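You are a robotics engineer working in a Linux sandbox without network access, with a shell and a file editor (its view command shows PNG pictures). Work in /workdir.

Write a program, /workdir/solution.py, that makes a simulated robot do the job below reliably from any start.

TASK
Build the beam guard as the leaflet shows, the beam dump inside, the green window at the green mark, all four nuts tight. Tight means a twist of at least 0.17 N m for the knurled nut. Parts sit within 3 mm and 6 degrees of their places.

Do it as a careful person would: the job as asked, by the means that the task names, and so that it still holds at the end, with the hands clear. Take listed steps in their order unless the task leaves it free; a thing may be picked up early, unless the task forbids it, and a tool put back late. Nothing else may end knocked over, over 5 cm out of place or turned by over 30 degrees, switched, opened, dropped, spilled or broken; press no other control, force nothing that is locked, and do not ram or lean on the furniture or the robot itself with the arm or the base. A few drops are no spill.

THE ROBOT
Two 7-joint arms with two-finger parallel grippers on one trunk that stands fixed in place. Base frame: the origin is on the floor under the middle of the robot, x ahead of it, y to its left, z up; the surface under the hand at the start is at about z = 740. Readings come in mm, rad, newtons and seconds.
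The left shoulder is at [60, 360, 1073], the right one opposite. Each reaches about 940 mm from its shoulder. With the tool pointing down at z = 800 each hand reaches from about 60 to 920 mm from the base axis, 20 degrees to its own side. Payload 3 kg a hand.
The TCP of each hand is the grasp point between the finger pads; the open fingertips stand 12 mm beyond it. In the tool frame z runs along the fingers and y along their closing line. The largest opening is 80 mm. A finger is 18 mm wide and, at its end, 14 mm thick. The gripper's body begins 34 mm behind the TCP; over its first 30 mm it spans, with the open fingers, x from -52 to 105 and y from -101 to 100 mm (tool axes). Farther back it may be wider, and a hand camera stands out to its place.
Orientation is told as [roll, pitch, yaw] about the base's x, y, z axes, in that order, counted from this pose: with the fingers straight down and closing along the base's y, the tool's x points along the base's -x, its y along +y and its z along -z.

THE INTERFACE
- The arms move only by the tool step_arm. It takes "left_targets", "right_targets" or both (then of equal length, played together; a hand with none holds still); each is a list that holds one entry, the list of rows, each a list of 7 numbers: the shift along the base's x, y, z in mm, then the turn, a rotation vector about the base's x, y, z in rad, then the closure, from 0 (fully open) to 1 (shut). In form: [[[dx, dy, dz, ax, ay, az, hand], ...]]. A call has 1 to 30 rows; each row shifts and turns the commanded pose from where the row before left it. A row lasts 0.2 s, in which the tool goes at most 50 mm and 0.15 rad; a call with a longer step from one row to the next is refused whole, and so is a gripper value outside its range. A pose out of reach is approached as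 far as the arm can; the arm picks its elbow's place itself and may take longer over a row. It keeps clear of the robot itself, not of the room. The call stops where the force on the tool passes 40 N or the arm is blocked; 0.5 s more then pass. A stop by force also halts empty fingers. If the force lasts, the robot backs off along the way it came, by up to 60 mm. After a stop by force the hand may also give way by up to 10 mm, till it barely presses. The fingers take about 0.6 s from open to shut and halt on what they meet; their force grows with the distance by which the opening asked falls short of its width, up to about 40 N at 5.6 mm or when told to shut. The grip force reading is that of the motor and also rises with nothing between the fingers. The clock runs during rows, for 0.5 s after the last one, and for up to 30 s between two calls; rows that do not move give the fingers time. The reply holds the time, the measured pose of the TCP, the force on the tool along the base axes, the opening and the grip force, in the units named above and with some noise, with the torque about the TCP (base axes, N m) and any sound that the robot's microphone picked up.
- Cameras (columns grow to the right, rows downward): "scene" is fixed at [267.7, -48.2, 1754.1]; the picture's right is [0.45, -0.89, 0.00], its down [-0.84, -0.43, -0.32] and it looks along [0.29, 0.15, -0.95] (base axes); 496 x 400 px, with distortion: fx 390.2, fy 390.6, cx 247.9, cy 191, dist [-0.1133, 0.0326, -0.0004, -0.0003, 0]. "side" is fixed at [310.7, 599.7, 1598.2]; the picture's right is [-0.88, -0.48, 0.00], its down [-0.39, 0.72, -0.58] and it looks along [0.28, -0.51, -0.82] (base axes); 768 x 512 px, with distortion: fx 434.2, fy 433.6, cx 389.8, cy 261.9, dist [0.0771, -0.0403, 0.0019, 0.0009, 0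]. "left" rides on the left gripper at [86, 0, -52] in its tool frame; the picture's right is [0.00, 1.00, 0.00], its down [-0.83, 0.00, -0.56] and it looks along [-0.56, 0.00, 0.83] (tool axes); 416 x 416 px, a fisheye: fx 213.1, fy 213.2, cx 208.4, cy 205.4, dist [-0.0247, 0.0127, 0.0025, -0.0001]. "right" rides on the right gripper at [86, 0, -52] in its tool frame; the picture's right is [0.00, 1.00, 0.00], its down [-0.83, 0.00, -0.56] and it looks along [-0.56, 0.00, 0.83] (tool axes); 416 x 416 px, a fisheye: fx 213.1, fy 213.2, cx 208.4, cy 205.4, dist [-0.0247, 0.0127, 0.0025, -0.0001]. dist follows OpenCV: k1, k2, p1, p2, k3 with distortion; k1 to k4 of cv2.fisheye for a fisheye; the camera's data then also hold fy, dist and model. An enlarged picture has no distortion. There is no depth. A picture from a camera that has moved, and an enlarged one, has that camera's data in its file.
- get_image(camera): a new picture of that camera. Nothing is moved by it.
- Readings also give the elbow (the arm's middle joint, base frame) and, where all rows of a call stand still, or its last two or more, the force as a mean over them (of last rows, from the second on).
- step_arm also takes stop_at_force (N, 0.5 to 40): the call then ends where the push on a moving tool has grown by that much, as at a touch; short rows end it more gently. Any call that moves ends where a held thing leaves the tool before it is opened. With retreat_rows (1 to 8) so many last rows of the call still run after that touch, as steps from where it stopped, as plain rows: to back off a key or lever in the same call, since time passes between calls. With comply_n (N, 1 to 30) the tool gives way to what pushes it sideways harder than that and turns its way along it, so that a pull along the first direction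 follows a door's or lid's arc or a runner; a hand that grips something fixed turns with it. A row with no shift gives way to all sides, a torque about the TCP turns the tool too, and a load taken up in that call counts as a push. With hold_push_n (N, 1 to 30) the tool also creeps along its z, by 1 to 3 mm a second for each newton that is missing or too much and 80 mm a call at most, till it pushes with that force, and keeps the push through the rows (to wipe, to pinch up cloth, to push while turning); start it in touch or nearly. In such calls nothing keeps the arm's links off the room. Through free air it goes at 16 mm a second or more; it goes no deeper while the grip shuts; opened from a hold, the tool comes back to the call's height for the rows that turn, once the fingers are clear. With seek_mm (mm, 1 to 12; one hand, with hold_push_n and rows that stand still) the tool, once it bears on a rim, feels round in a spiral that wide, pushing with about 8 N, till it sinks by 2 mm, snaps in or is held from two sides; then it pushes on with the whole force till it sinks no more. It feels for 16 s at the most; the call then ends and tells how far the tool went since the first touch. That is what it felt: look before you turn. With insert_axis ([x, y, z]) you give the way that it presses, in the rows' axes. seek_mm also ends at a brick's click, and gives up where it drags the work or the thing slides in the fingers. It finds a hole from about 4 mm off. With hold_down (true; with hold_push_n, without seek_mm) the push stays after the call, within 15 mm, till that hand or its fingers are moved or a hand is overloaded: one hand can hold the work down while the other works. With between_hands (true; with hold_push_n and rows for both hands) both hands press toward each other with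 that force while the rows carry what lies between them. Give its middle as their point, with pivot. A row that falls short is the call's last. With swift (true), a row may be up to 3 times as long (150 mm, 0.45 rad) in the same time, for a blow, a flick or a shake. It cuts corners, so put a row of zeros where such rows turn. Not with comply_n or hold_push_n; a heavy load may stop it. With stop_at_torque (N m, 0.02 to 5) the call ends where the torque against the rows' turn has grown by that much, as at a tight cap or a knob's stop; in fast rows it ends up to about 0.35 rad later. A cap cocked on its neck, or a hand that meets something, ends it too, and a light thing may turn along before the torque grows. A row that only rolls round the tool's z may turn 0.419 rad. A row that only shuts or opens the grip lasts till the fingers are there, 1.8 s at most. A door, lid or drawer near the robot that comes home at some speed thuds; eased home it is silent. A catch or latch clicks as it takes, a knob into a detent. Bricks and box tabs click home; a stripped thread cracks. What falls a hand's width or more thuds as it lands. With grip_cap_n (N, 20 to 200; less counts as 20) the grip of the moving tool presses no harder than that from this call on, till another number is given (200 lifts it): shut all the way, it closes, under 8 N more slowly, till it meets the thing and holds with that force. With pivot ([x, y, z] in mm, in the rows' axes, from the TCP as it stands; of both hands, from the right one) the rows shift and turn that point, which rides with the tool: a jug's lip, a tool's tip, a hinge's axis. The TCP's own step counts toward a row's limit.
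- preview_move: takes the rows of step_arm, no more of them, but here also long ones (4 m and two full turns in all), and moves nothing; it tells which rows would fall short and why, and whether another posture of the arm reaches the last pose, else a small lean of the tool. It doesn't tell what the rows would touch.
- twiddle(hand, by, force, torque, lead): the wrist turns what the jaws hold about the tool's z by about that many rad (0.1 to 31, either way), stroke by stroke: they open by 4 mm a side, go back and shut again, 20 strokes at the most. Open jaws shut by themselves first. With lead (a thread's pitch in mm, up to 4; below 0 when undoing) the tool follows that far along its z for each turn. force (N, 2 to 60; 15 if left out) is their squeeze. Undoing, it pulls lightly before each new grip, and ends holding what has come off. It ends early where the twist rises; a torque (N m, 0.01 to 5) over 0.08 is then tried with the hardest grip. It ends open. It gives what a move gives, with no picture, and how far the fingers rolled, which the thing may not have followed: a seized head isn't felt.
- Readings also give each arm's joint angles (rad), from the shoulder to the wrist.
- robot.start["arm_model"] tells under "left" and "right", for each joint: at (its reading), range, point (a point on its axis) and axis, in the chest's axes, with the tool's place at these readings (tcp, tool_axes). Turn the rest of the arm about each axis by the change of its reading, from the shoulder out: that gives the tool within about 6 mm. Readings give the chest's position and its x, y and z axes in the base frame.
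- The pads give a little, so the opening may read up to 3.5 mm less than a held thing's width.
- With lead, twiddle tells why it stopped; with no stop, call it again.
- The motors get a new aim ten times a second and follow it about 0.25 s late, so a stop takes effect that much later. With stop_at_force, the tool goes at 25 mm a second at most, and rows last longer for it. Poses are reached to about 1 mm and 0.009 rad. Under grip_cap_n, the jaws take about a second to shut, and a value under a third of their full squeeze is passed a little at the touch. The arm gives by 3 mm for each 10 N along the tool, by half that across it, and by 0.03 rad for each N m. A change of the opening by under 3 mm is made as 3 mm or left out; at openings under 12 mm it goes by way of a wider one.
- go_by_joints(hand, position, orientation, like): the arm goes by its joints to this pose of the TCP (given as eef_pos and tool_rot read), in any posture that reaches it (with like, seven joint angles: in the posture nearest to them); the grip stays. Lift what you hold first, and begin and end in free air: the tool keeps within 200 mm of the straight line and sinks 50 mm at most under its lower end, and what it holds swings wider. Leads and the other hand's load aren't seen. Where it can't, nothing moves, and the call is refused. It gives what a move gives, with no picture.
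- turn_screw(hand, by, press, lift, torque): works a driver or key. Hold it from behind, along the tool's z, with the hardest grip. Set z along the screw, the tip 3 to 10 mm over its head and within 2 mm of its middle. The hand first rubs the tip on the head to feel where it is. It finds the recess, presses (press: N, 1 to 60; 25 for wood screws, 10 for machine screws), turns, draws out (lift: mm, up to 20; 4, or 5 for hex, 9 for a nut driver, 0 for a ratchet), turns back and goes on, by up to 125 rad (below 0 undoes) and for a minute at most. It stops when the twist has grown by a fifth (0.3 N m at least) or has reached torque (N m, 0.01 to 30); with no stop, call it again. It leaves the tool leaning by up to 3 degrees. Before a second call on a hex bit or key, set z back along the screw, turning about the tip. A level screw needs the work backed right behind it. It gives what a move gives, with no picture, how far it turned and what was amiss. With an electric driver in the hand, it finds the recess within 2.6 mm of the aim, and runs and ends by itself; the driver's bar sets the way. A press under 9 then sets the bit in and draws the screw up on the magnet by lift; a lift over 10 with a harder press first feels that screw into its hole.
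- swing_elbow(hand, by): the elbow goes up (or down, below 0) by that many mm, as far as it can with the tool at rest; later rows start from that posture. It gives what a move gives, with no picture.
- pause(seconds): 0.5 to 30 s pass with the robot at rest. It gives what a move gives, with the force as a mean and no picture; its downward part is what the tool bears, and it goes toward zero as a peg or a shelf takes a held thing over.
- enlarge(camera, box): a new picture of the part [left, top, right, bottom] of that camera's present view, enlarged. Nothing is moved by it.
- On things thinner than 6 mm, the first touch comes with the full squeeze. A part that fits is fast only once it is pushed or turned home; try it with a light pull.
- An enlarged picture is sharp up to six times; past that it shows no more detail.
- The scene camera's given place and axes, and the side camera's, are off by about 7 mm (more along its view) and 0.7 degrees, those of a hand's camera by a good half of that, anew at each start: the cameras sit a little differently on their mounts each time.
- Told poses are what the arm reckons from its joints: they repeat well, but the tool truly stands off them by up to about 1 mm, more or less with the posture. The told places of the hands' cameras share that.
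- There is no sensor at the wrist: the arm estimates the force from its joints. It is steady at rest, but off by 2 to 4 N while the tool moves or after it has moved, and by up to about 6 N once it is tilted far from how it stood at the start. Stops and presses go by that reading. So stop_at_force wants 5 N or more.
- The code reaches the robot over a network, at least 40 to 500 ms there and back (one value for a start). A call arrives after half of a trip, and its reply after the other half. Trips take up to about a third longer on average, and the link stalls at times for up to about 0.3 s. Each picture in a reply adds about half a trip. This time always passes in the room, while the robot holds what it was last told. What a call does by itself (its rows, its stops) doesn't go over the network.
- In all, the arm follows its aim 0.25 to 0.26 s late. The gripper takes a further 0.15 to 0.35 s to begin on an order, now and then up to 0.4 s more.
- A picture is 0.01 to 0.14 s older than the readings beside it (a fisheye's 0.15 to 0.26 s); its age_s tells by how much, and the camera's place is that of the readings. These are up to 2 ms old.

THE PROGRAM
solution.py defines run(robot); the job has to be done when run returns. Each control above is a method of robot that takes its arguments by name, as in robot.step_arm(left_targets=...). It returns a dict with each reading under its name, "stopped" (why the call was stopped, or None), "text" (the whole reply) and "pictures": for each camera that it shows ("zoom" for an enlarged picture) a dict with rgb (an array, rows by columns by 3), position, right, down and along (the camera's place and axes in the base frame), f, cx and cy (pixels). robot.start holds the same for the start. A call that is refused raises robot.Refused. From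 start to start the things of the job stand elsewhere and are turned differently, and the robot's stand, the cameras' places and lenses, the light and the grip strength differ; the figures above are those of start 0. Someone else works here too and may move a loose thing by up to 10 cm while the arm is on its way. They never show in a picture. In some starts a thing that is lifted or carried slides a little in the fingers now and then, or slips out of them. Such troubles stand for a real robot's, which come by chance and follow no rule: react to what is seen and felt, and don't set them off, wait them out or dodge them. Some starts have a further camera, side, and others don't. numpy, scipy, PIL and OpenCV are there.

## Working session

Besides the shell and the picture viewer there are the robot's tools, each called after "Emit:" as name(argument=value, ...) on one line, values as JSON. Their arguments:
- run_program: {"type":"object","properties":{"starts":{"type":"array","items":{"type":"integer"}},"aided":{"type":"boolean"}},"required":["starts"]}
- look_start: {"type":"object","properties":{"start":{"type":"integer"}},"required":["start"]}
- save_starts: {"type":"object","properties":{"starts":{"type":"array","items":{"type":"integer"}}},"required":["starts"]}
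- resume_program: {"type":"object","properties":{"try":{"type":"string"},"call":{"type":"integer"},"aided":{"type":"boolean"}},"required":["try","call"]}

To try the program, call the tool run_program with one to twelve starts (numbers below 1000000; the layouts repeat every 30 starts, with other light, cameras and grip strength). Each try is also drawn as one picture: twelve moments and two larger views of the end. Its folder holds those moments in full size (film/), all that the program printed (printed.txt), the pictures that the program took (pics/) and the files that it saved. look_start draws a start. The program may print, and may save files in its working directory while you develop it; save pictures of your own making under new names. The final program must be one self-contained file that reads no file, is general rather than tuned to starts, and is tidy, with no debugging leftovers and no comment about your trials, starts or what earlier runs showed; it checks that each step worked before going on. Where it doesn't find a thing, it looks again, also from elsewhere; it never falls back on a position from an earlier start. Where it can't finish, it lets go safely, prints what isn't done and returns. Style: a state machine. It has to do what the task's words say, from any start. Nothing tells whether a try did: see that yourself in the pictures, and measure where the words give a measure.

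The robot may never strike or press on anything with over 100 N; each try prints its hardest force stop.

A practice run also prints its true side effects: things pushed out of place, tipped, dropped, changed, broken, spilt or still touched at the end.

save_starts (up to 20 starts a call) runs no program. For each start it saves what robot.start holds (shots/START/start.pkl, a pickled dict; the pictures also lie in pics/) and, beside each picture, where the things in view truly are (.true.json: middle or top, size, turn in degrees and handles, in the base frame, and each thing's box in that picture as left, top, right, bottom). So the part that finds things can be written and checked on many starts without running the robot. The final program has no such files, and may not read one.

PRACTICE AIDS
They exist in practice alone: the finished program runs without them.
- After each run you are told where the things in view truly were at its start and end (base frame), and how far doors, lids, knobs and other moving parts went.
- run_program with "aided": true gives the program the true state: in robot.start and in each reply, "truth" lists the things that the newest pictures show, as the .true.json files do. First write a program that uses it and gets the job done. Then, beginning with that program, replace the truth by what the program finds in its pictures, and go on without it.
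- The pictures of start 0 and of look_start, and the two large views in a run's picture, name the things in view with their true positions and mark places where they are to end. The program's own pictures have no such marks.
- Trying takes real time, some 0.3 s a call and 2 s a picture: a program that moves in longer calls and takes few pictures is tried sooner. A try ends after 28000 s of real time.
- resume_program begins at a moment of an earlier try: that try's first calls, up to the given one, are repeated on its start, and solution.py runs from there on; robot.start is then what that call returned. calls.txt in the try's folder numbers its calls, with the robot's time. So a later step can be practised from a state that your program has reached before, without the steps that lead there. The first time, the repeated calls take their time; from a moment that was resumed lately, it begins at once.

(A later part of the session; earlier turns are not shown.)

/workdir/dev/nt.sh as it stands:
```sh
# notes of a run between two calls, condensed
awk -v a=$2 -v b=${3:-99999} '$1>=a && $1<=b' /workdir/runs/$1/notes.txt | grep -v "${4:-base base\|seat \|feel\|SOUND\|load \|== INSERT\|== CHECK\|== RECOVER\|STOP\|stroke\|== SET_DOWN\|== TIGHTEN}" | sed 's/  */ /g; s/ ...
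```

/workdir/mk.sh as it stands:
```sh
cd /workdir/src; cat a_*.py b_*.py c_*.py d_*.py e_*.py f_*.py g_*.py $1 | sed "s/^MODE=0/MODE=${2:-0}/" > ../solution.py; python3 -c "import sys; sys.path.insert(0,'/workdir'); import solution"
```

```bash
cd /workdir && cat src/e_bench.py; cat src/z_dev.py src/x_ex.py src/w_ex.py
```

```text
# ---------------------------------------------------------------- what is where

AREA = (220, -600, 960, 520)
MAP_CELL = 4.0
ROUGH, COARSE, FINE = (6, 4, 2.5, 1.5), (8, 5, 3, 2, 1.2), (3, 2, 1.2, 0.8, 0.5)    # how far the rounds of a fit look for edges


def solids_of(things):
    return [solid for thing in things for solid in thing.solids()]


def spread_of(kind, shift, height, lean, turn):
    return shift, shift, height, lean, lean, turn if kind.period else 0


def bench_colour(view):
    points = level_grid((330, -450, 750, 450), TABLE, 10)
    colours = view.sample(points)[view.shows(points)]
    return np.median(colours[colours @ LIGHT >= np.median(colours @ LIGHT)], 0)


def distinct(found, distance):
    """The poses with the best support among those that lie close together."""
    kept = []
    for pose, support in sorted(found, key=lambda pair: -pair[1]):
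        if all(apart(pose, other) > distance for other, _ in kept):
            kept.append((pose, support))
    return kept


def has_colour(view, kind, pose, bench):
    if kind.patch is None:
        return True
    colour = np.median(view.sample(apply(pose, kind.patch[None]))[0], 0) - bench
    if kind is NUT:
        return colour @ DARK > 0.5 and 0 < colour @ BLUE < 0.3 and abs(colour @ GREEN) < 0.15
    return colour @ kind.paint > max(0.2, *(colour @ tone - 0.01 for tone in (RED, GREEN, BLUE)))


def measure(views, kind, guess, reaches, solids):
    """Fits a loose part, which may lie anyhow. Of poses that fit about as well, one wins that explains more edges, is
    level and rests on the bench."""
    def likeliest(found):
        def merit(pose, support):
            height = 0 if kind.rack else Thing(kind, pose).skin()[:, 2].min() - TABLE
            evidence = (support - 0.7 * best(found)[1]) * points(pose) / points(best(found)[0])
            level = (abs(pose[2, 2]) > 1 - 1e-8) * (0.12 if pose[2, 2] > 0 else 0.06)
            return evidence + level + np.interp(height, (-12, -5, -1.5, 1.5, 4), (-0.4, -0.2, 0, 0, -0.13))

        return max(found, key=lambda pair: merit(*pair))

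    def points(pose):
        return sum(len(kind.shape(apply(inv(pose), view.eye))) for view in views)

    def near(start, lean):
        return fit(views, kind.shape, start, spread_of(kind, 10, 10 if lean else 5, lean, 0.1), reaches, solids)

    def turned(yaw, tilt, up=0):
        return frame(*middle + up * sight / sight[2], yaw, tilt) @ frame(*-kind.middle)

    middle = apply(guess, kind.middle)
    solids = [*solids, *(rack.moved(guess) for rack in kind.rack if tilt_of(guess) < 0.3)]
    sight, found = unit(views[0].eye - middle), [near(guess, 0.2)]
    if tilt_of(guess) < 0.3 or not kind.period:
        found += [near(turned(yaw_of(guess), 0, up), 0) for up in (0, -5, 7)]
        found += [near(turned(yaw_of(guess) + turn, 0), 0) for turn in (-0.07, 0.07) if kind.period]
    if not kind.period:
        found += [near(turned(0, np.pi, up), 0) for up in (0, -5)]
        if best(found)[1] < 0.75:
            found += [near(turned(yaw, tilt), 0.2) for tilt in (0.8, QUARTER) for yaw in np.arange(8) * np.pi / 4]
        found.append(near(likeliest(found)[0] @ kind.overturned(), 0.2))
    pose, support = likeliest(found)
    if not kind.period and tilt_of(pose) > 1e-4:
        pose = frame(*pose[:3, 3], np.arctan2(pose[1, 2], pose[0, 2]), tilt_of(pose))
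    return pose, support


def likeness(view, kind, solids):
    """For each pixel, from 0 to 1, how much it looks like this kind of part; NaN where a known thing stands."""
    colour = cv2.GaussianBlur(view.log, (0, 0), 1) - bench_colour(view).astype(np.float32)
    vivid = np.max([colour @ tone for tone in (RED, GREEN, BLUE, YELLOW)], 0)
    if kind is POST:
        slope = cv2.Sobel(colour @ LIGHT, -1, 1, 0) + 1j * cv2.Sobel(colour @ LIGHT, -1, 0, 1)
        stripes = np.abs(ndimage.gaussian_filter(slope ** 2 / (np.abs(slope) ** 2 + 0.04), 2.5))
        like = np.clip(3 * stripes, 0, 1) * np.clip((0.45 - vivid) / 0.1, 0, 1)
    elif kind is NUT:
        like = np.clip((colour @ DARK - 0.5) / 0.4, 0, 1) * (colour @ BLUE < 0.4)
    else:
        like = np.clip((colour @ kind.paint - 0.15) / 0.15, 0, 1) * (colour @ kind.paint >= vivid)
    hidden = np.zeros(like.shape, np.uint8)
    for solid in solids:
        points = apply(solid.pose, corners(np.add(solid.half, 1)))
        backdrop = solid.half[2] < 0.2 * solid.half[0] and not (kind is NUT and solid.half[0] > 80)
        if not backdrop and apply(inv(view.pose), points)[:, 2].min() > 20:
            cv2.fillConvexPoly(hidden, cv2.convexHull(view.project(points).astype(np.int32)), 1)
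    return np.where(hidden, np.nan, like).astype(np.float32)


def aloft(points, solids):
    """How far points hang over the bench, its low trays and the known things."""
    return min([points[:, 2].min() - TABLE - 25, *(solid.distance(points).min() for solid in solids)])


def plausible(views, thing, solids):
    """Whether a thing rests on the bench or on something, outside the known things and in sight."""
    skin = thing.skin()
    core, middle = thing.middle + 0.7 * (skin - thing.middle), thing.middle[None]
    sights = sum(view.shows(middle)[0] and not any(solid.hides(middle, view.eye)[0] for solid in solids) for view in views)
    buried = sum(np.mean(solid.distance(core) <= 0) for solid in solids)
    return skin[:, 2].min() > TABLE - 6 and aloft(skin, solids) < 6 and buried < 0.15 and sights > 0


def carve(views, kind, grid, solids):
    """For each point of a grid in space, from 0 to 1, how well the views agree that it belongs to this kind of part."""
    seen = []
    for view in views:
        at = view.project(grid.reshape(len(grid), -1, 3)).astype(np.float32) - 0.5
        like = cv2.remap(likeness(view, kind, solids), at, None, cv2.INTER_NEAREST, borderValue=np.nan)
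        seen.append(like.reshape(grid.shape[:3]))
    count = np.sum(~np.isnan(seen), 0)
    return np.nan_to_num(np.fmin.reduce(seen) + np.nansum(seen, 0) / np.maximum(count, 1)) / 2 * count / (count + 0.3)


def layings(hull, grid, kind, solids):
    """For each of the likeliest lumps in a carved space, the poses in which the part fills it best."""
    skin = kind.solids[0].skin(max(kind.solids[0].half) / 2.1) - kind.middle
    body, radius = skin - 2 * np.sign(skin) * (np.abs(skin) > 2), norm(skin, axis=1).max()
    size = np.clip(np.median(kind.solids[0].half), 8, 25) / MAP_CELL
    inside, around = (ndimage.gaussian_filter(hull, k * size, mode=("nearest", "nearest", "constant")) for k in (0.6, 1.5))
    lumps = inside - around
    sites = np.argwhere((lumps == ndimage.maximum_filter(lumps, 15)) & (lumps > 0.05))
    sites = sorted(sites, key=lambda site: -lumps[tuple(site)])
    sites = [site for site in sites if aloft(grid[tuple(site)][None], solids) < radius]

    rim, reach = 50, int(radius / MAP_CELL / 2) + 3
    hull = np.pad(hull, rim)
    turns = Rotation.random(2000 if kind.period else 300, random_state=0).as_rotvec()
    turned, strides = np.array([twist([0, 0, 0, *turn]) for turn in turns]), np.array(hull.strides) // hull.itemsize
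    inner, outer = (np.round(points @ turned[:, :3, :3].swapaxes(1, 2) / MAP_CELL).astype(int) @ strides
                    for points in (body, skin + 7 * unit(skin)))
    for site in sites[:6]:
        cells = site + rim + np.argwhere(np.ones((2 * reach + 1,) * 3)) - reach
        cells = cells[hull[tuple(cells.T)] > 0.4]
        if len(cells) == 0:
            continue
        cells = cells[np.random.default_rng(0).permutation(len(cells))[:600]]
        scores = np.array([hull.take(at + inner).mean(1) - 0.3 * hull.take(at + outer).mean(1) for at in cells @ strides])
        peaks, poses = scores.max(0), []
        for _ in range(16):
            i = np.argmax(peaks)
            middle = grid[0, 0, 0] + (cells[np.argmax(scores[:, i])] - rim) * MAP_CELL
            poses.append(frame(*middle) @ turned[i] @ frame(*-kind.middle))
            peaks[angle_between(turned[:, None], turned[i] @ kind.turns()).min(1) < (0.25 if kind.period else 0.6)] = -1
        yield poses


def hunt(views, kind, area, solids):
    """Finds parts that lie anyhow: carves out the space that looks like the part, lays the part into it in many ways, and
    fits those to the edges. Gives poses with their supports, the best first."""
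    def settle(start):
        pose, support = fit(views, kind.shape, start, spread_of(kind, 15, 15, 0.3, 0.3), (8, 6, 4, 3, 2, 1.5), solids)
        return pose, support * plausible(views, Thing(kind, pose), solids)

    grid = np.stack([level_grid(area, z, MAP_CELL) for z in np.arange(TABLE + 2, TABLE + 160, MAP_CELL)], 2)
    found = [best(map(settle, poses)) for poses in layings(carve(views, kind, grid, solids), grid, kind, solids)]
    found = distinct(found, 20)[:3]
    hops = [frame(*kind.middle) @ twist(sign * hop) @ frame(*-kind.middle)
            for hop in np.diag((7, 7, 12, 0.15, 0.15, 0.6)) for sign in (1, -1)]
    for i, (pose, support) in enumerate(found):
        while 0.2 < support < 0.7 and (hopped := best(settle(pose @ hop) for hop in hops))[1] > support + 0.03:
            pose, support = found[i] = hopped
    return [measure(views, kind, kind.uprightest(pose), (3, 2, 1.5), solids) for pose, support in found if support > 0.25]


class Bench:
    def __init__(self):
        self.base = None
        self.fitted = {}     # for each filled seat, its part's pose on the base
        self.loose = []
        self.leaflets = []
        self.vain = []       # things that were not there on a closer look
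        self.room = None     # for each cell of the map, the distance to the nearest cell that is not bare bench

    def guard(self, base=None, fitted=None):
        base, fitted = self.base if base is None else base, self.fitted if fitted is None else fitted
        return [Thing(BASE, base), *(Thing(seat.kind, base @ pose) for seat, pose in fitted.items())]

    def guard_without(self, seat):
        return self.guard(fitted={other: pose for other, pose in self.fitted.items() if other is not seat})

    def solids(self, without=(), guard=None):
        if guard is None:
            guard = [] if self.base is None else self.guard()
        things = [*self.leaflets, *self.loose, *guard]
        wall = [upright(leaflet.pose[0, 3] + 250, 0, TABLE, 1500, 100, 1000) for leaflet in self.leaflets]
        return wall + solids_of(thing for thing in things if thing not in without)

    def lacking(self, kind):
        empty = sum(seat.kind is kind and seat not in self.fitted for seat in SEATS)
        return empty - sum(thing.kind is kind for thing in self.loose)

    def doubts(self, kind, pose):
        return sum(thing.kind is kind and apart(thing.pose, pose) < 20 for thing in self.vain)

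    def taken(self, pose):
        return any(norm((thing.pose - pose)[:3, 3]) < 11 for thing in [*self.loose, *self.guard()])

    def room_at(self, points):
        cells = np.round((points[..., :2] - AREA[:2]) / MAP_CELL).astype(int)
        return self.room[tuple(np.clip(cells, 0, np.array(self.room.shape) - 1).T)]

    def find_leaflets(self, views):
        face = [(96.5 * (t - 1), y, 265 * t) for t in np.linspace(0.02, 0.4, 8) for y in np.linspace(-200, 200, 30)]
        tones, found = [bench_colour(view) for view in views], []
        for view in views:
            for guess, _ in scan(view, moved(frame(z=TABLE), LEAFLET.outline), LEAFLET, (650, -900, 1050, 900), 12):
                if abs(yaw_of(guess)) < 0.6:
                    spread = spread_of(LEAFLET, 30, 1, 0, 0.1)
                    pose, support = fit(views, leaflet_shape, raised(guess, TABLE), spread, (30, 20, 12, 8, 5))
                    points = apply(pose, face)[None]
                    colours = np.vstack([(v.sample(points) - tone)[v.shows(points)] for v, tone in zip(views, tones)])
                    card = np.sum((colours @ BLUE > 0.08) & (colours @ LIGHT > -0.25)) / (len(colours) + 20)
                    if card > 0.5 and support > 0.25:
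                        found.append((pose, support * card))
        self.leaflets = [Thing(LEAFLET, pose) for pose, _ in distinct(found, 400)]

    def map_room(self, views):
        grid, bare = level_grid(AREA, TABLE, MAP_CELL), False
        for view in views:
            colour = view.sample(grid, 1.0) - bench_colour(view)
            plain = (np.abs(colour @ BLUE) < 0.1) & (np.abs(colour @ GREEN) < 0.07) & (colour @ LIGHT > -0.6)
            bare |= plain & view.shows(grid)
        self.room = cv2.distanceTransform(bare.astype(np.uint8), cv2.DIST_L2, 5) * MAP_CELL

    def fit_base(self, views, guess, reaches, fitted=None):
        """Fits the base, leaving out the edges that its own parts hide."""
        guess = at_height(guess, PLATE_TOP)
        parts = solids_of(self.guard(guess, fitted)[1:])
        spread = spread_of(BASE, 2 * reaches[0], 1.5, 0, 0.03 * reaches[0])
        return fit(views, roofed_shape if STEPS[-2][0] in self.fitted else base_shape, guess, spread, reaches, parts)

    def find_base(self, views):
        """Looks for the base where it was, and failing that all over the bench."""
        pose, support = (None, 0) if self.base is None else self.fit_base(views, self.base, (20, 10, 6, 4))
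        if support < 0.5:
            outline = moved(frame(z=PLATE_TOP), BASE.outline)
            guesses = [guess for view in views for guess, _ in scan(view, outline, BASE, AREA, 2)]
            found = [self.fit_base(views, guess @ turn, (10, 6, 4)) for guess in guesses for turn in QUARTERS]
            pose, support = best([(pose, support), *found])
        if support < 0.35:
            raise Setback("the base is not to be seen")
        self.base = pose

    def sightings(self, view, kind, area, count, solids):
        """The parts of one kind that a view may show standing on the bench, each with its support."""
        found, tone = [], bench_colour(view)
        for guess, _ in scan(view, moved(frame(z=kind.top), kind.outline), kind, area, count):
            guess = raised(guess, kind.top)
            middle = guess[None, :3, 3]
            hidden = any(solid.hides(middle, view.eye)[0] for solid in solids)
            if not hidden and np.abs(apply(inv(self.base), middle)[0, :2]).max() > 88 and not self.doubts(kind, guess):
                found.append(fit([view], kind.shape, guess, spread_of(kind, 10, 3, 0, 0.1), ROUGH, solids))
        return [(pose, support) for pose, support in found
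                if support > kind.sure and has_colour(view, kind, pose, tone) and not self.taken(pose)]

    def find_parts(self, views):
        self.loose = []
        for kind in filter(self.lacking, PARTS):
            wanted, solids = self.lacking(kind), self.solids()
            seen = [pair for view in views for pair in self.sightings(view, kind, AREA, 2 * wanted + 8, solids)]
            votes = [(pose, sum(support ** 2 for other, support in seen if apart(pose, other) < 18))
                     for pose, _ in distinct(seen, 20)]
            for guess, _ in distinct(votes, 20)[:wanted]:
                pose, support = measure(views, kind, guess, ROUGH, solids)
                self.loose.append(Thing(kind, pose if support > kind.sure else guess))

    def strays(self, views, kind, area, least):
        """Parts that stand or lie anyhow in the area and are not known yet, the likeliest first."""
        area, solids = np.r_[np.maximum(area[:2], AREA[:2]), np.minimum(area[2:], AREA[2:])], self.solids()
        standing = distinct([pair for view in views for pair in self.sightings(view, kind, area, 4, solids)], 20)
        found = hunt(views, kind, area, solids) + [measure(views, kind, pose, ROUGH, solids) for pose, _ in standing]
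        found = [(pose, support * 0.7 ** self.doubts(kind, pose)) for pose, support in found
                 if plausible(views, Thing(kind, pose), solids) and not self.taken(pose)]
        return [Thing(kind, pose, examined=True) for pose, support in distinct(found, 20) if support > least]




# ======== development only
import pickle, time, traceback, sys
np.set_printoptions(suppress=True,precision=2,linewidth=200)
def S(p): return np.r_[p[:3,3],np.degrees(Rotation.from_matrix(p[:3,:3]).as_euler('xyz'))]
class Rec:
    def __init__(s,robot):
        s.robot=robot; s.start=robot.start; s.Refused=robot.Refused; s.log=[]; s.tag=None; s.n=0; s.t=0; s.q7=9
    def __getattr__(s,name):
        def call(**k):
            d=inject(s,k) if name=='step_arm' else getattr(s.robot,name)(**k); s.n+=1; s.t=d.get('time_s',s.t)
            e={a:b for a,b in d.items() if a!='pictures'}
            e['pictures']={c:{**p,'rgb':cv2.imencode('.jpg',p['rgb'],[1,95])[1]} for c,p in d.get('pictures',{}).items()}
            s.log.append((s.tag,name,k,e))
            if d.get('stopped') and 'asked' not in d['stopped']: note('STOP',d['stopped'][:150])
            for l in d['text'].split('\n'):
                if l.lower().startswith(('sound','heard','micro')) or 'thud' in l or 'crack' in l: note('SOUND',l[:100])
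            return d
        return call
MODE=0
MODES={1:{'post':.6,'beam dump':.8},2:{'nut':.6,'roof':.7},3:{'blue panel':.5,'green window':.6},4:{'post':.35,'beam dump':.5,'nut':.35,'roof':.4}}
ODDS=MODES.get(MODE,{}); RNG=None; JOB=None; CARRY=[None,None]
def inject(s,k):
    side='left' if 'left_targets' in k else 'right'; arm=JOB.arms[side=='right']
    if not arm.load or not ODDS or ('left_targets' in k and 'right_targets' in k): return s.robot.step_arm(**k)
    if CARRY[0] is not arm.load:
        CARRY[:]=arm.load,(int(RNG.integers(6,24)) if RNG.random()<ODDS.get(arm.load.kind.name,0)*(.3 if JOB.errand.thing.tipped or JOB.errand.thing.shifted else 1) else 10**6)
    rows=k[side+'_targets'][0]
    if len(rows)<CARRY[1] or 'stop_at_force' in k:
        CARRY[1]-=len(rows)*('stop_at_force' not in k); return s.robot.step_arm(**k)
    c=1-(arm.load.kind.width+5)/80; n=max(CARRY[1],1); CARRY[1]=10**6
    s.robot.step_arm(**{side+'_targets':[rows[:n]+[r[:6]+[c] for r in rows[n:n+1]]+[[0]*6+[c]]*5]})
    d=s.robot.step_arm(**{side+'_targets':[[[0]*6+[1]]]}); note('INJECT',arm.load.kind.name,d[side+'_eef_pos']); return d
REC=None; LINES=[]; FITS=[]
def note(*a): LINES.append(f'{REC.n} {REC.t:.0f} '+' '.join(map(str,a)))
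_print=print
def print(*a): note('PRINT',*a); _print(*a)
def _wrap(cls,name,after):
    f=getattr(cls,name)
    def g(self,*a,**k):
        r=f(self,*a,**k); after(self,r,*a,**k); return r
    setattr(cls,name,g)
def _state(name):
    f=getattr(Job,name)
    def g(self):
        REC.tag=name; e=self.errand
        if name!='plan': note('==',name.upper(),*((e.thing.kind.name,e.arm.side,S(e.origin),'->',S(e.target),f'strain {e.strain:.1f}') if name in('pick','drag') else ()))
        pickle.dump(dict(n=REC.n,state=name,bench=dict(base=self.bench.base,fitted=[(SEATS.index(s),p) for s,p in self.bench.fitted.items()],loose=[(t.kind.name,t.pose) for t in self.bench.loose],leaflets=[t.pose for t in self.bench.leaflets],room=self.bench.room.astype(np.uint8) if name=='plan' and self.bench.room is not None else None),leads=[(t.kind.name,t.pose) for t in self.leads],mounts=[a.mount for a in self.arms]),open('states.pkl','ab'))
        return f(self)
    setattr(Job,name,g)
for _n in State:
    if hasattr(Job,_n.name.lower()): _state(_n.name.lower())
def _win(s,v,*a): v.n=REC.n; REC.log[-1][3]['mount']=s.mount; REC.log[-1][3]['hand']=v.hand
_wrap(Arm,'window',_win)
_wrap(Arm,'feel',lambda s,r,*a,**k:note(f'   feel {r:.1f}',np.array(REC.log[-1][3][s.side+'_ft_force'])))
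def _mv(s,r,*a,**k):
    if 'stop_at_torque' in k: e=REC.log[-1][3]; note('   stroke',r,f'roll {s.roll(s.pose):.2f} q7 {e[s.side+"_joint angles"][6]} z {s.pose[2,3]:.1f} gap {s.gap} grip {e[s.side+"_grasp_force"]}',np.array(e[s.side+'_ft_force']))
_wrap(Arm,'move',_mv)
_wrap(Job,'calibrate',lambda s,r,arm:note('   mount',arm.side,S(inv(MOUNT)@arm.mount),S(s.bench.base)))
_wrap(Bench,'find_parts',lambda s,r,v:note('   parts',*[f'{t.kind.name[-4:]}{S(t.pose)[[0,1,2,4]].round().astype(int)}' for t in s.loose],'leaf',*[S(t.pose)[[0,1,5]].round() for t in s.leaflets]))
_wrap(Bench,'strays',lambda s,r,v,k,*a:note('   strays',k.name,*[f'{t.middle.round()}{S(t.pose)[3:].round()}' for t in r[:3]]))
_hunt=hunt
def hunt(*a):
    t=time.process_time(); r=_hunt(*a); note('   hunt',*[f'{s:.2f}' for p,s in r],f'{time.process_time()-t:.0f}s'); return r
_fit=fit; _best={}
def fit(views,shape,guess,spread,reaches,solids=()):
    r=_fit(views,shape,guess,spread,reaches,solids)
    if r[1]>=_best.get(shape,(0,0,0,-1))[3]: _best[shape]=([getattr(v,'n',None) for v in views],guess,r[0],r[1],list(solids)+views[-1].screen)
    return r
def _sight(name):
    f=getattr(Job,name)
    def g(self,arm,*a,**kw):
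        _best.clear()
        try: return f(self,arm,*a,**kw)
        finally:
            for k in (BASE,DUMP,POST,PANEL,WINDOW,ROOF,NUT):
                if k.shape in _best and (k is not BASE or name=='sight_base'):
                    ns,gs,p,s,sol=_best[k.shape]; FITS.append((name,k.name,ns,p,s,[(x.pose,x.half,x.radius) for x in sol]))
                    note('  ',name[6:],k.name[-4:],f'{s:.2f}',*((S(arm.load.pose) if arm.load else 0,) if name=='sight_load' else (S(inv(self.bench.base)@p),) if name=='sight_seat' else (S(p)[[0,1,2,4,5]],'d',S(inv(gs)@p)[[0,1,2,5]])))
    setattr(Job,name,g)
for _n in ('sight_base','sight_load','sight_loose','sight_seat'): _sight(_n)
def run(robot):
    global REC,JOB,RNG
    REC=Rec(robot); note('odds',ODDS); RNG=np.random.default_rng(int(robot.start['pictures']['scene']['rgb'].sum()))
    try: JOB=Job(REC); JOB.run()
    except Exception: note(traceback.format_exc()); _print(traceback.format_exc()[-600:])
    finally:
        pickle.dump(REC.log,open('log.pkl','wb')); pickle.dump(FITS,open('fits.pkl','wb')); open('notes.txt','w').write('\n'.join(LINES)+'\n')

def restore(robot,run,n,state='plan'):
    global REC,JOB,RNG
    s0=pickle.load(open(f'/workdir/shots/{int(run.split("start")[1])%30}/start.pkl','rb'))
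    log=pickle.load(open(f'/workdir/runs/{run}/log.pkl','rb')); f=open(f'/workdir/runs/{run}/states.pkl','rb'); ST=[]
    try:
        while True: ST.append(pickle.load(f))
    except EOFError: pass
    REC=Rec(robot); REC.start=s0; RNG=np.random.default_rng(0); JOB=j=Job(REC); b=j.bench
    s=[s for s in ST if s['n']==n and s['state']==state][-1]; B=s['bench']; K={k.name:k for k in PARTS}
    b.base=B['base']; b.fitted={SEATS[i]:p for i,p in B['fitted']}; b.loose=[Thing(K[k],p) for k,p in B['loose']]; b.leaflets=[Thing(LEAFLET,p) for p in B['leaflets']]
    b.room=[t['bench']['room'] for t in ST if t['n']<=n and t['bench']['room'] is not None][-1].astype(float); j.leads=[Thing(K[k],p) for k,p in s['leads']]
    e=robot.pause(seconds=.5); j.surveys=1; j.pulled=True
    for a,m in zip(j.arms,s['mounts']): a.mount=m; a.calibrated=True; a.read(e); a.aim=a.pose; a.closure=float(np.clip(1-a.gap/80,0,1)) if a.gap<78 else 0.
    return j
def run(robot):
    try: experiment(robot)
    except Exception: note(traceback.format_exc()); _print(traceback.format_exc()[-600:])
    finally:
        pickle.dump(REC.log,open('log.pkl','wb')); pickle.dump(FITS,open('fits.pkl','wb')); open('notes.txt','w').write('\n'.join(LINES)+'\n')
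def experiment(robot):
    j=restore(robot,'022_start85',227); b=j.bench
    th=[t for t in b.loose if t.tipped][0]; arm=j.arms[1]; j.clear_way(arm)
    for gap,deep,d,turn in ((60,3,(-25,-45),-.55),(60,1.5,(0,20),.4),(76,4,(0,-20),-.4)):
        ax=th.pose[:3,2]; yaw=wrap(np.arctan2(ax[1],ax[0])-QUARTER,np.pi)
        hand=frame(*th.middle[:2],TABLE+42,yaw)
        j.look_out(arm,hand); arm.open_to(gap)
        j.travel(arm,hand); arm.move(raised(hand,10),step=12); print('short',arm.feel(raised(hand,-8),6),arm.pose[2,3])
        arm.move(raised(arm.aim,-deep)); print(REC.log[-1][3]['right_ft_force'])
        arm.move(frame(*d)@arm.aim@frame(yaw=turn),step=5,turn=.05,stop_at_force=20); print(REC.log[-1][3]['right_ft_force'],S(arm.pose))
        j.look_out(arm,arm.aim); v=[arm.look(th.corners(),60)]; j.step_aside(arm,70); v.append(arm.look(th.corners(),60))
        m=th.middle; f=[measure(v,POST,frame(*(m+np.r_[d,0]),turn*k)@frame(*-m)@th.pose,(8,5,3,2),b.solids([th])) for k in (0,.3,.6,1)]; th.pose,s=best(f); print(gap,d,np.degrees(turn),th.middle-m,S(th.pose)[3:],s)
```

```bash
cd /workdir && grep -H "slipped out" runs/0{17,18,19,20,21,22,25,26}_*/notes.txt 2>/dev/null | sed 's/runs\///; s/\/notes.txt//' | cut -c1-120; echo; grep -c INJECT runs/0{17,18,19}_*/notes.txt | tr '\n' ' ' | sed 's/runs\///g; s/\/notes.txt//g'; echo; cat dev/nt.sh
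```

```text
018_start12:351 665 PRINT PICK: the post has slipped out
018_start7:499 752 PRINT INSERT: the nut has slipped out
019_start15:68 130 PRINT SET_DOWN: the beam dump has slipped out
019_start15:113 201 PRINT SET_DOWN: the beam dump has slipped out
019_start15:191 322 PRINT SET_DOWN: the nut has slipped out
019_start15:314 528 PRINT INSERT: the post has slipped out
019_start17:541 870 PRINT INSERT: the roof has slipped out
019_start17:619 1028 PRINT INSERT: the nut has slipped out
019_start17:823 1413 PRINT INSERT: the nut has slipped out
019_start17:930 1612 PRINT INSERT: the nut has slipped out
019_start18:65 119 PRINT SET_DOWN: the nut has slipped out
019_start18:110 192 PRINT INSERT: the beam dump has slipped out
019_start18:152 250 PRINT SET_DOWN: the post has slipped out
019_start18:220 372 PRINT SET_DOWN: the beam dump has slipped out
019_start18:324 535 PRINT INSERT: the beam dump has slipped out
019_start23:63 115 PRINT SET_DOWN: the post has slipped out
019_start23:233 405 PRINT INSERT: the beam dump has slipped out
019_start23:281 487 PRINT SET_DOWN: the beam dump has slipped out
019_start23:324 558 PRINT INSERT: the beam dump has slipped out
020_start47:392 678 PRINT INSERT: the roof has slipped out
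020_start48:65 137 PRINT SET_DOWN: the nut has slipped out
020_start48:398 686 PRINT INSERT: the green window has slipped out
021_start62:814 1293 PRINT SET_DOWN: the nut has slipped out
021_start65:144 239 PRINT INSERT: the post has slipped out
021_start68:206 438 PRINT INSERT: the post has slipped out
021_start68:475 980 PRINT INSERT: the roof has slipped out
021_start69:60 129 PRINT SET_DOWN: the nut has slipped out
022_start85:59 124 PRINT SET_DOWN: the post has slipped out
025_start101:99 196 PRINT INSERT: the beam dump has slipped out
025_start119:138 257 PRINT INSERT: the post has slipped out
025_start119:537 910 PRINT PICK: the nut has slipped out
025_start85:434 712 PRINT PICK: the roof has slipped out
025_start93:343 604 PRINT PICK: the green window has slipped out
025_start93:424 743 PRINT INSERT: the roof has slipped out
025_start93:498 884 PRINT INSERT: the nut has slipped out
025_start93:676 1200 PRINT INSERT: the nut has slipped out
026_start121:162 292 PRINT INSERT: the post has slipped out
026_start121:412 685 PRINT INSERT: the green window has slipped out
026_start129:96 183 PRINT INSERT: the beam dump has slipped out
026_start129:343 654 PRINT INSERT: the beam dump has slipped out
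026_start129:492 901 PRINT INSERT: the post has slipped out
026_start132:273 438 PRINT INSERT: the post has slipped out
026_start140:99 167 PRINT PICK: the post has slipped out

017_start0:0 017_start1:0 017_start10:0 017_start13:0 017_start14:0 017_start16:0 017_start19:0 017_start4:0 017_start5:0 017_start6:0 017_start8:0 017_start9:0 018_start11:0 018_start12:0 018_start2:0 018_start7:0 019_start15:4 019_start17:4 019_start18:5 019_start23:4 
# notes of a run between two calls, condensed
awk -v a=$2 -v b=${3:-99999} '$1>=a && $1<=b' /workdir/runs/$1/notes.txt | grep -v "${4:-base base\|seat \|feel\|SOUND\|load \|== INSERT\|== CHECK\|== RECOVER\|STOP\|stroke\|== SET_DOWN\|== TIGHTEN}" | sed 's/  */ /g; s/\[ /[/g; s/ d \[.*//; s/\([0-9]\)\.[0-9]*\([] ]\)/\1\2/4g' | cut -c1-${W:-150}
```

```bash
cd /workdir && for r in runs/0{20,21,22,25,26}_*; do grep -H " load " $r/notes.txt | sed 's/[][]/ /g' | awk -v r=${r#runs/} '{k=$(NF-7); z=$(NF-3); base=(k=="post")?8:(k=="anel"||k=="ndow")?6:(k=="roof")?10:(k=="dump")?12:-0.5; d=base-z; if (d>2.5 && d<40) printf "%s:%s:%.0f ", r,k,d}'; done | fold -w 200
```

```text
020_start41:nut:11 020_start41:nut:3 020_start45:post:5 020_start47:anel:4 020_start53:anel:4 020_start54:nut:8 020_start54:nut:4 021_start60:ndow:5 021_start61:anel:4 021_start62:nut:3 021_start62:nu
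t:3 021_start62:nut:15 021_start65:nut:4 021_start68:post:9 021_start69:nut:15 021_start74:nut:3 022_start71:nut:6 022_start71:anel:8 022_start75:nut:3 022_start76:nut:3 022_start76:anel:27 022_start8
2:nut:3 022_start82:nut:3 022_start89:nut:3 022_start92:nut:3 022_start92:nut:3 025_start101:nut:16 025_start101:dump:17 025_start101:dump:15 025_start105:post:9 025_start105:ndow:4 025_start108:ndow:
7 025_start110:anel:7 025_start114:nut:6 025_start119:post:12 025_start119:anel:4 025_start119:nut:3 025_start75:post:9 025_start85:nut:3 025_start85:nut:3 025_start93:post:13 025_start93:nut:3 025_st
art93:nut:3 025_start97:anel:3 026_start122:nut:5 026_start122:nut:4 026_start125:nut:3 026_start129:dump:27 026_start129:dump:13 026_start129:dump:13 026_start129:post:9 026_start129:nut:3 026_start1
32:nut:3 026_start136:anel:28 
```

```bash
cd /workdir && sh mk.sh z_dev.py 0 && wc -l solution.py
```

```text
1804 solution.py
```

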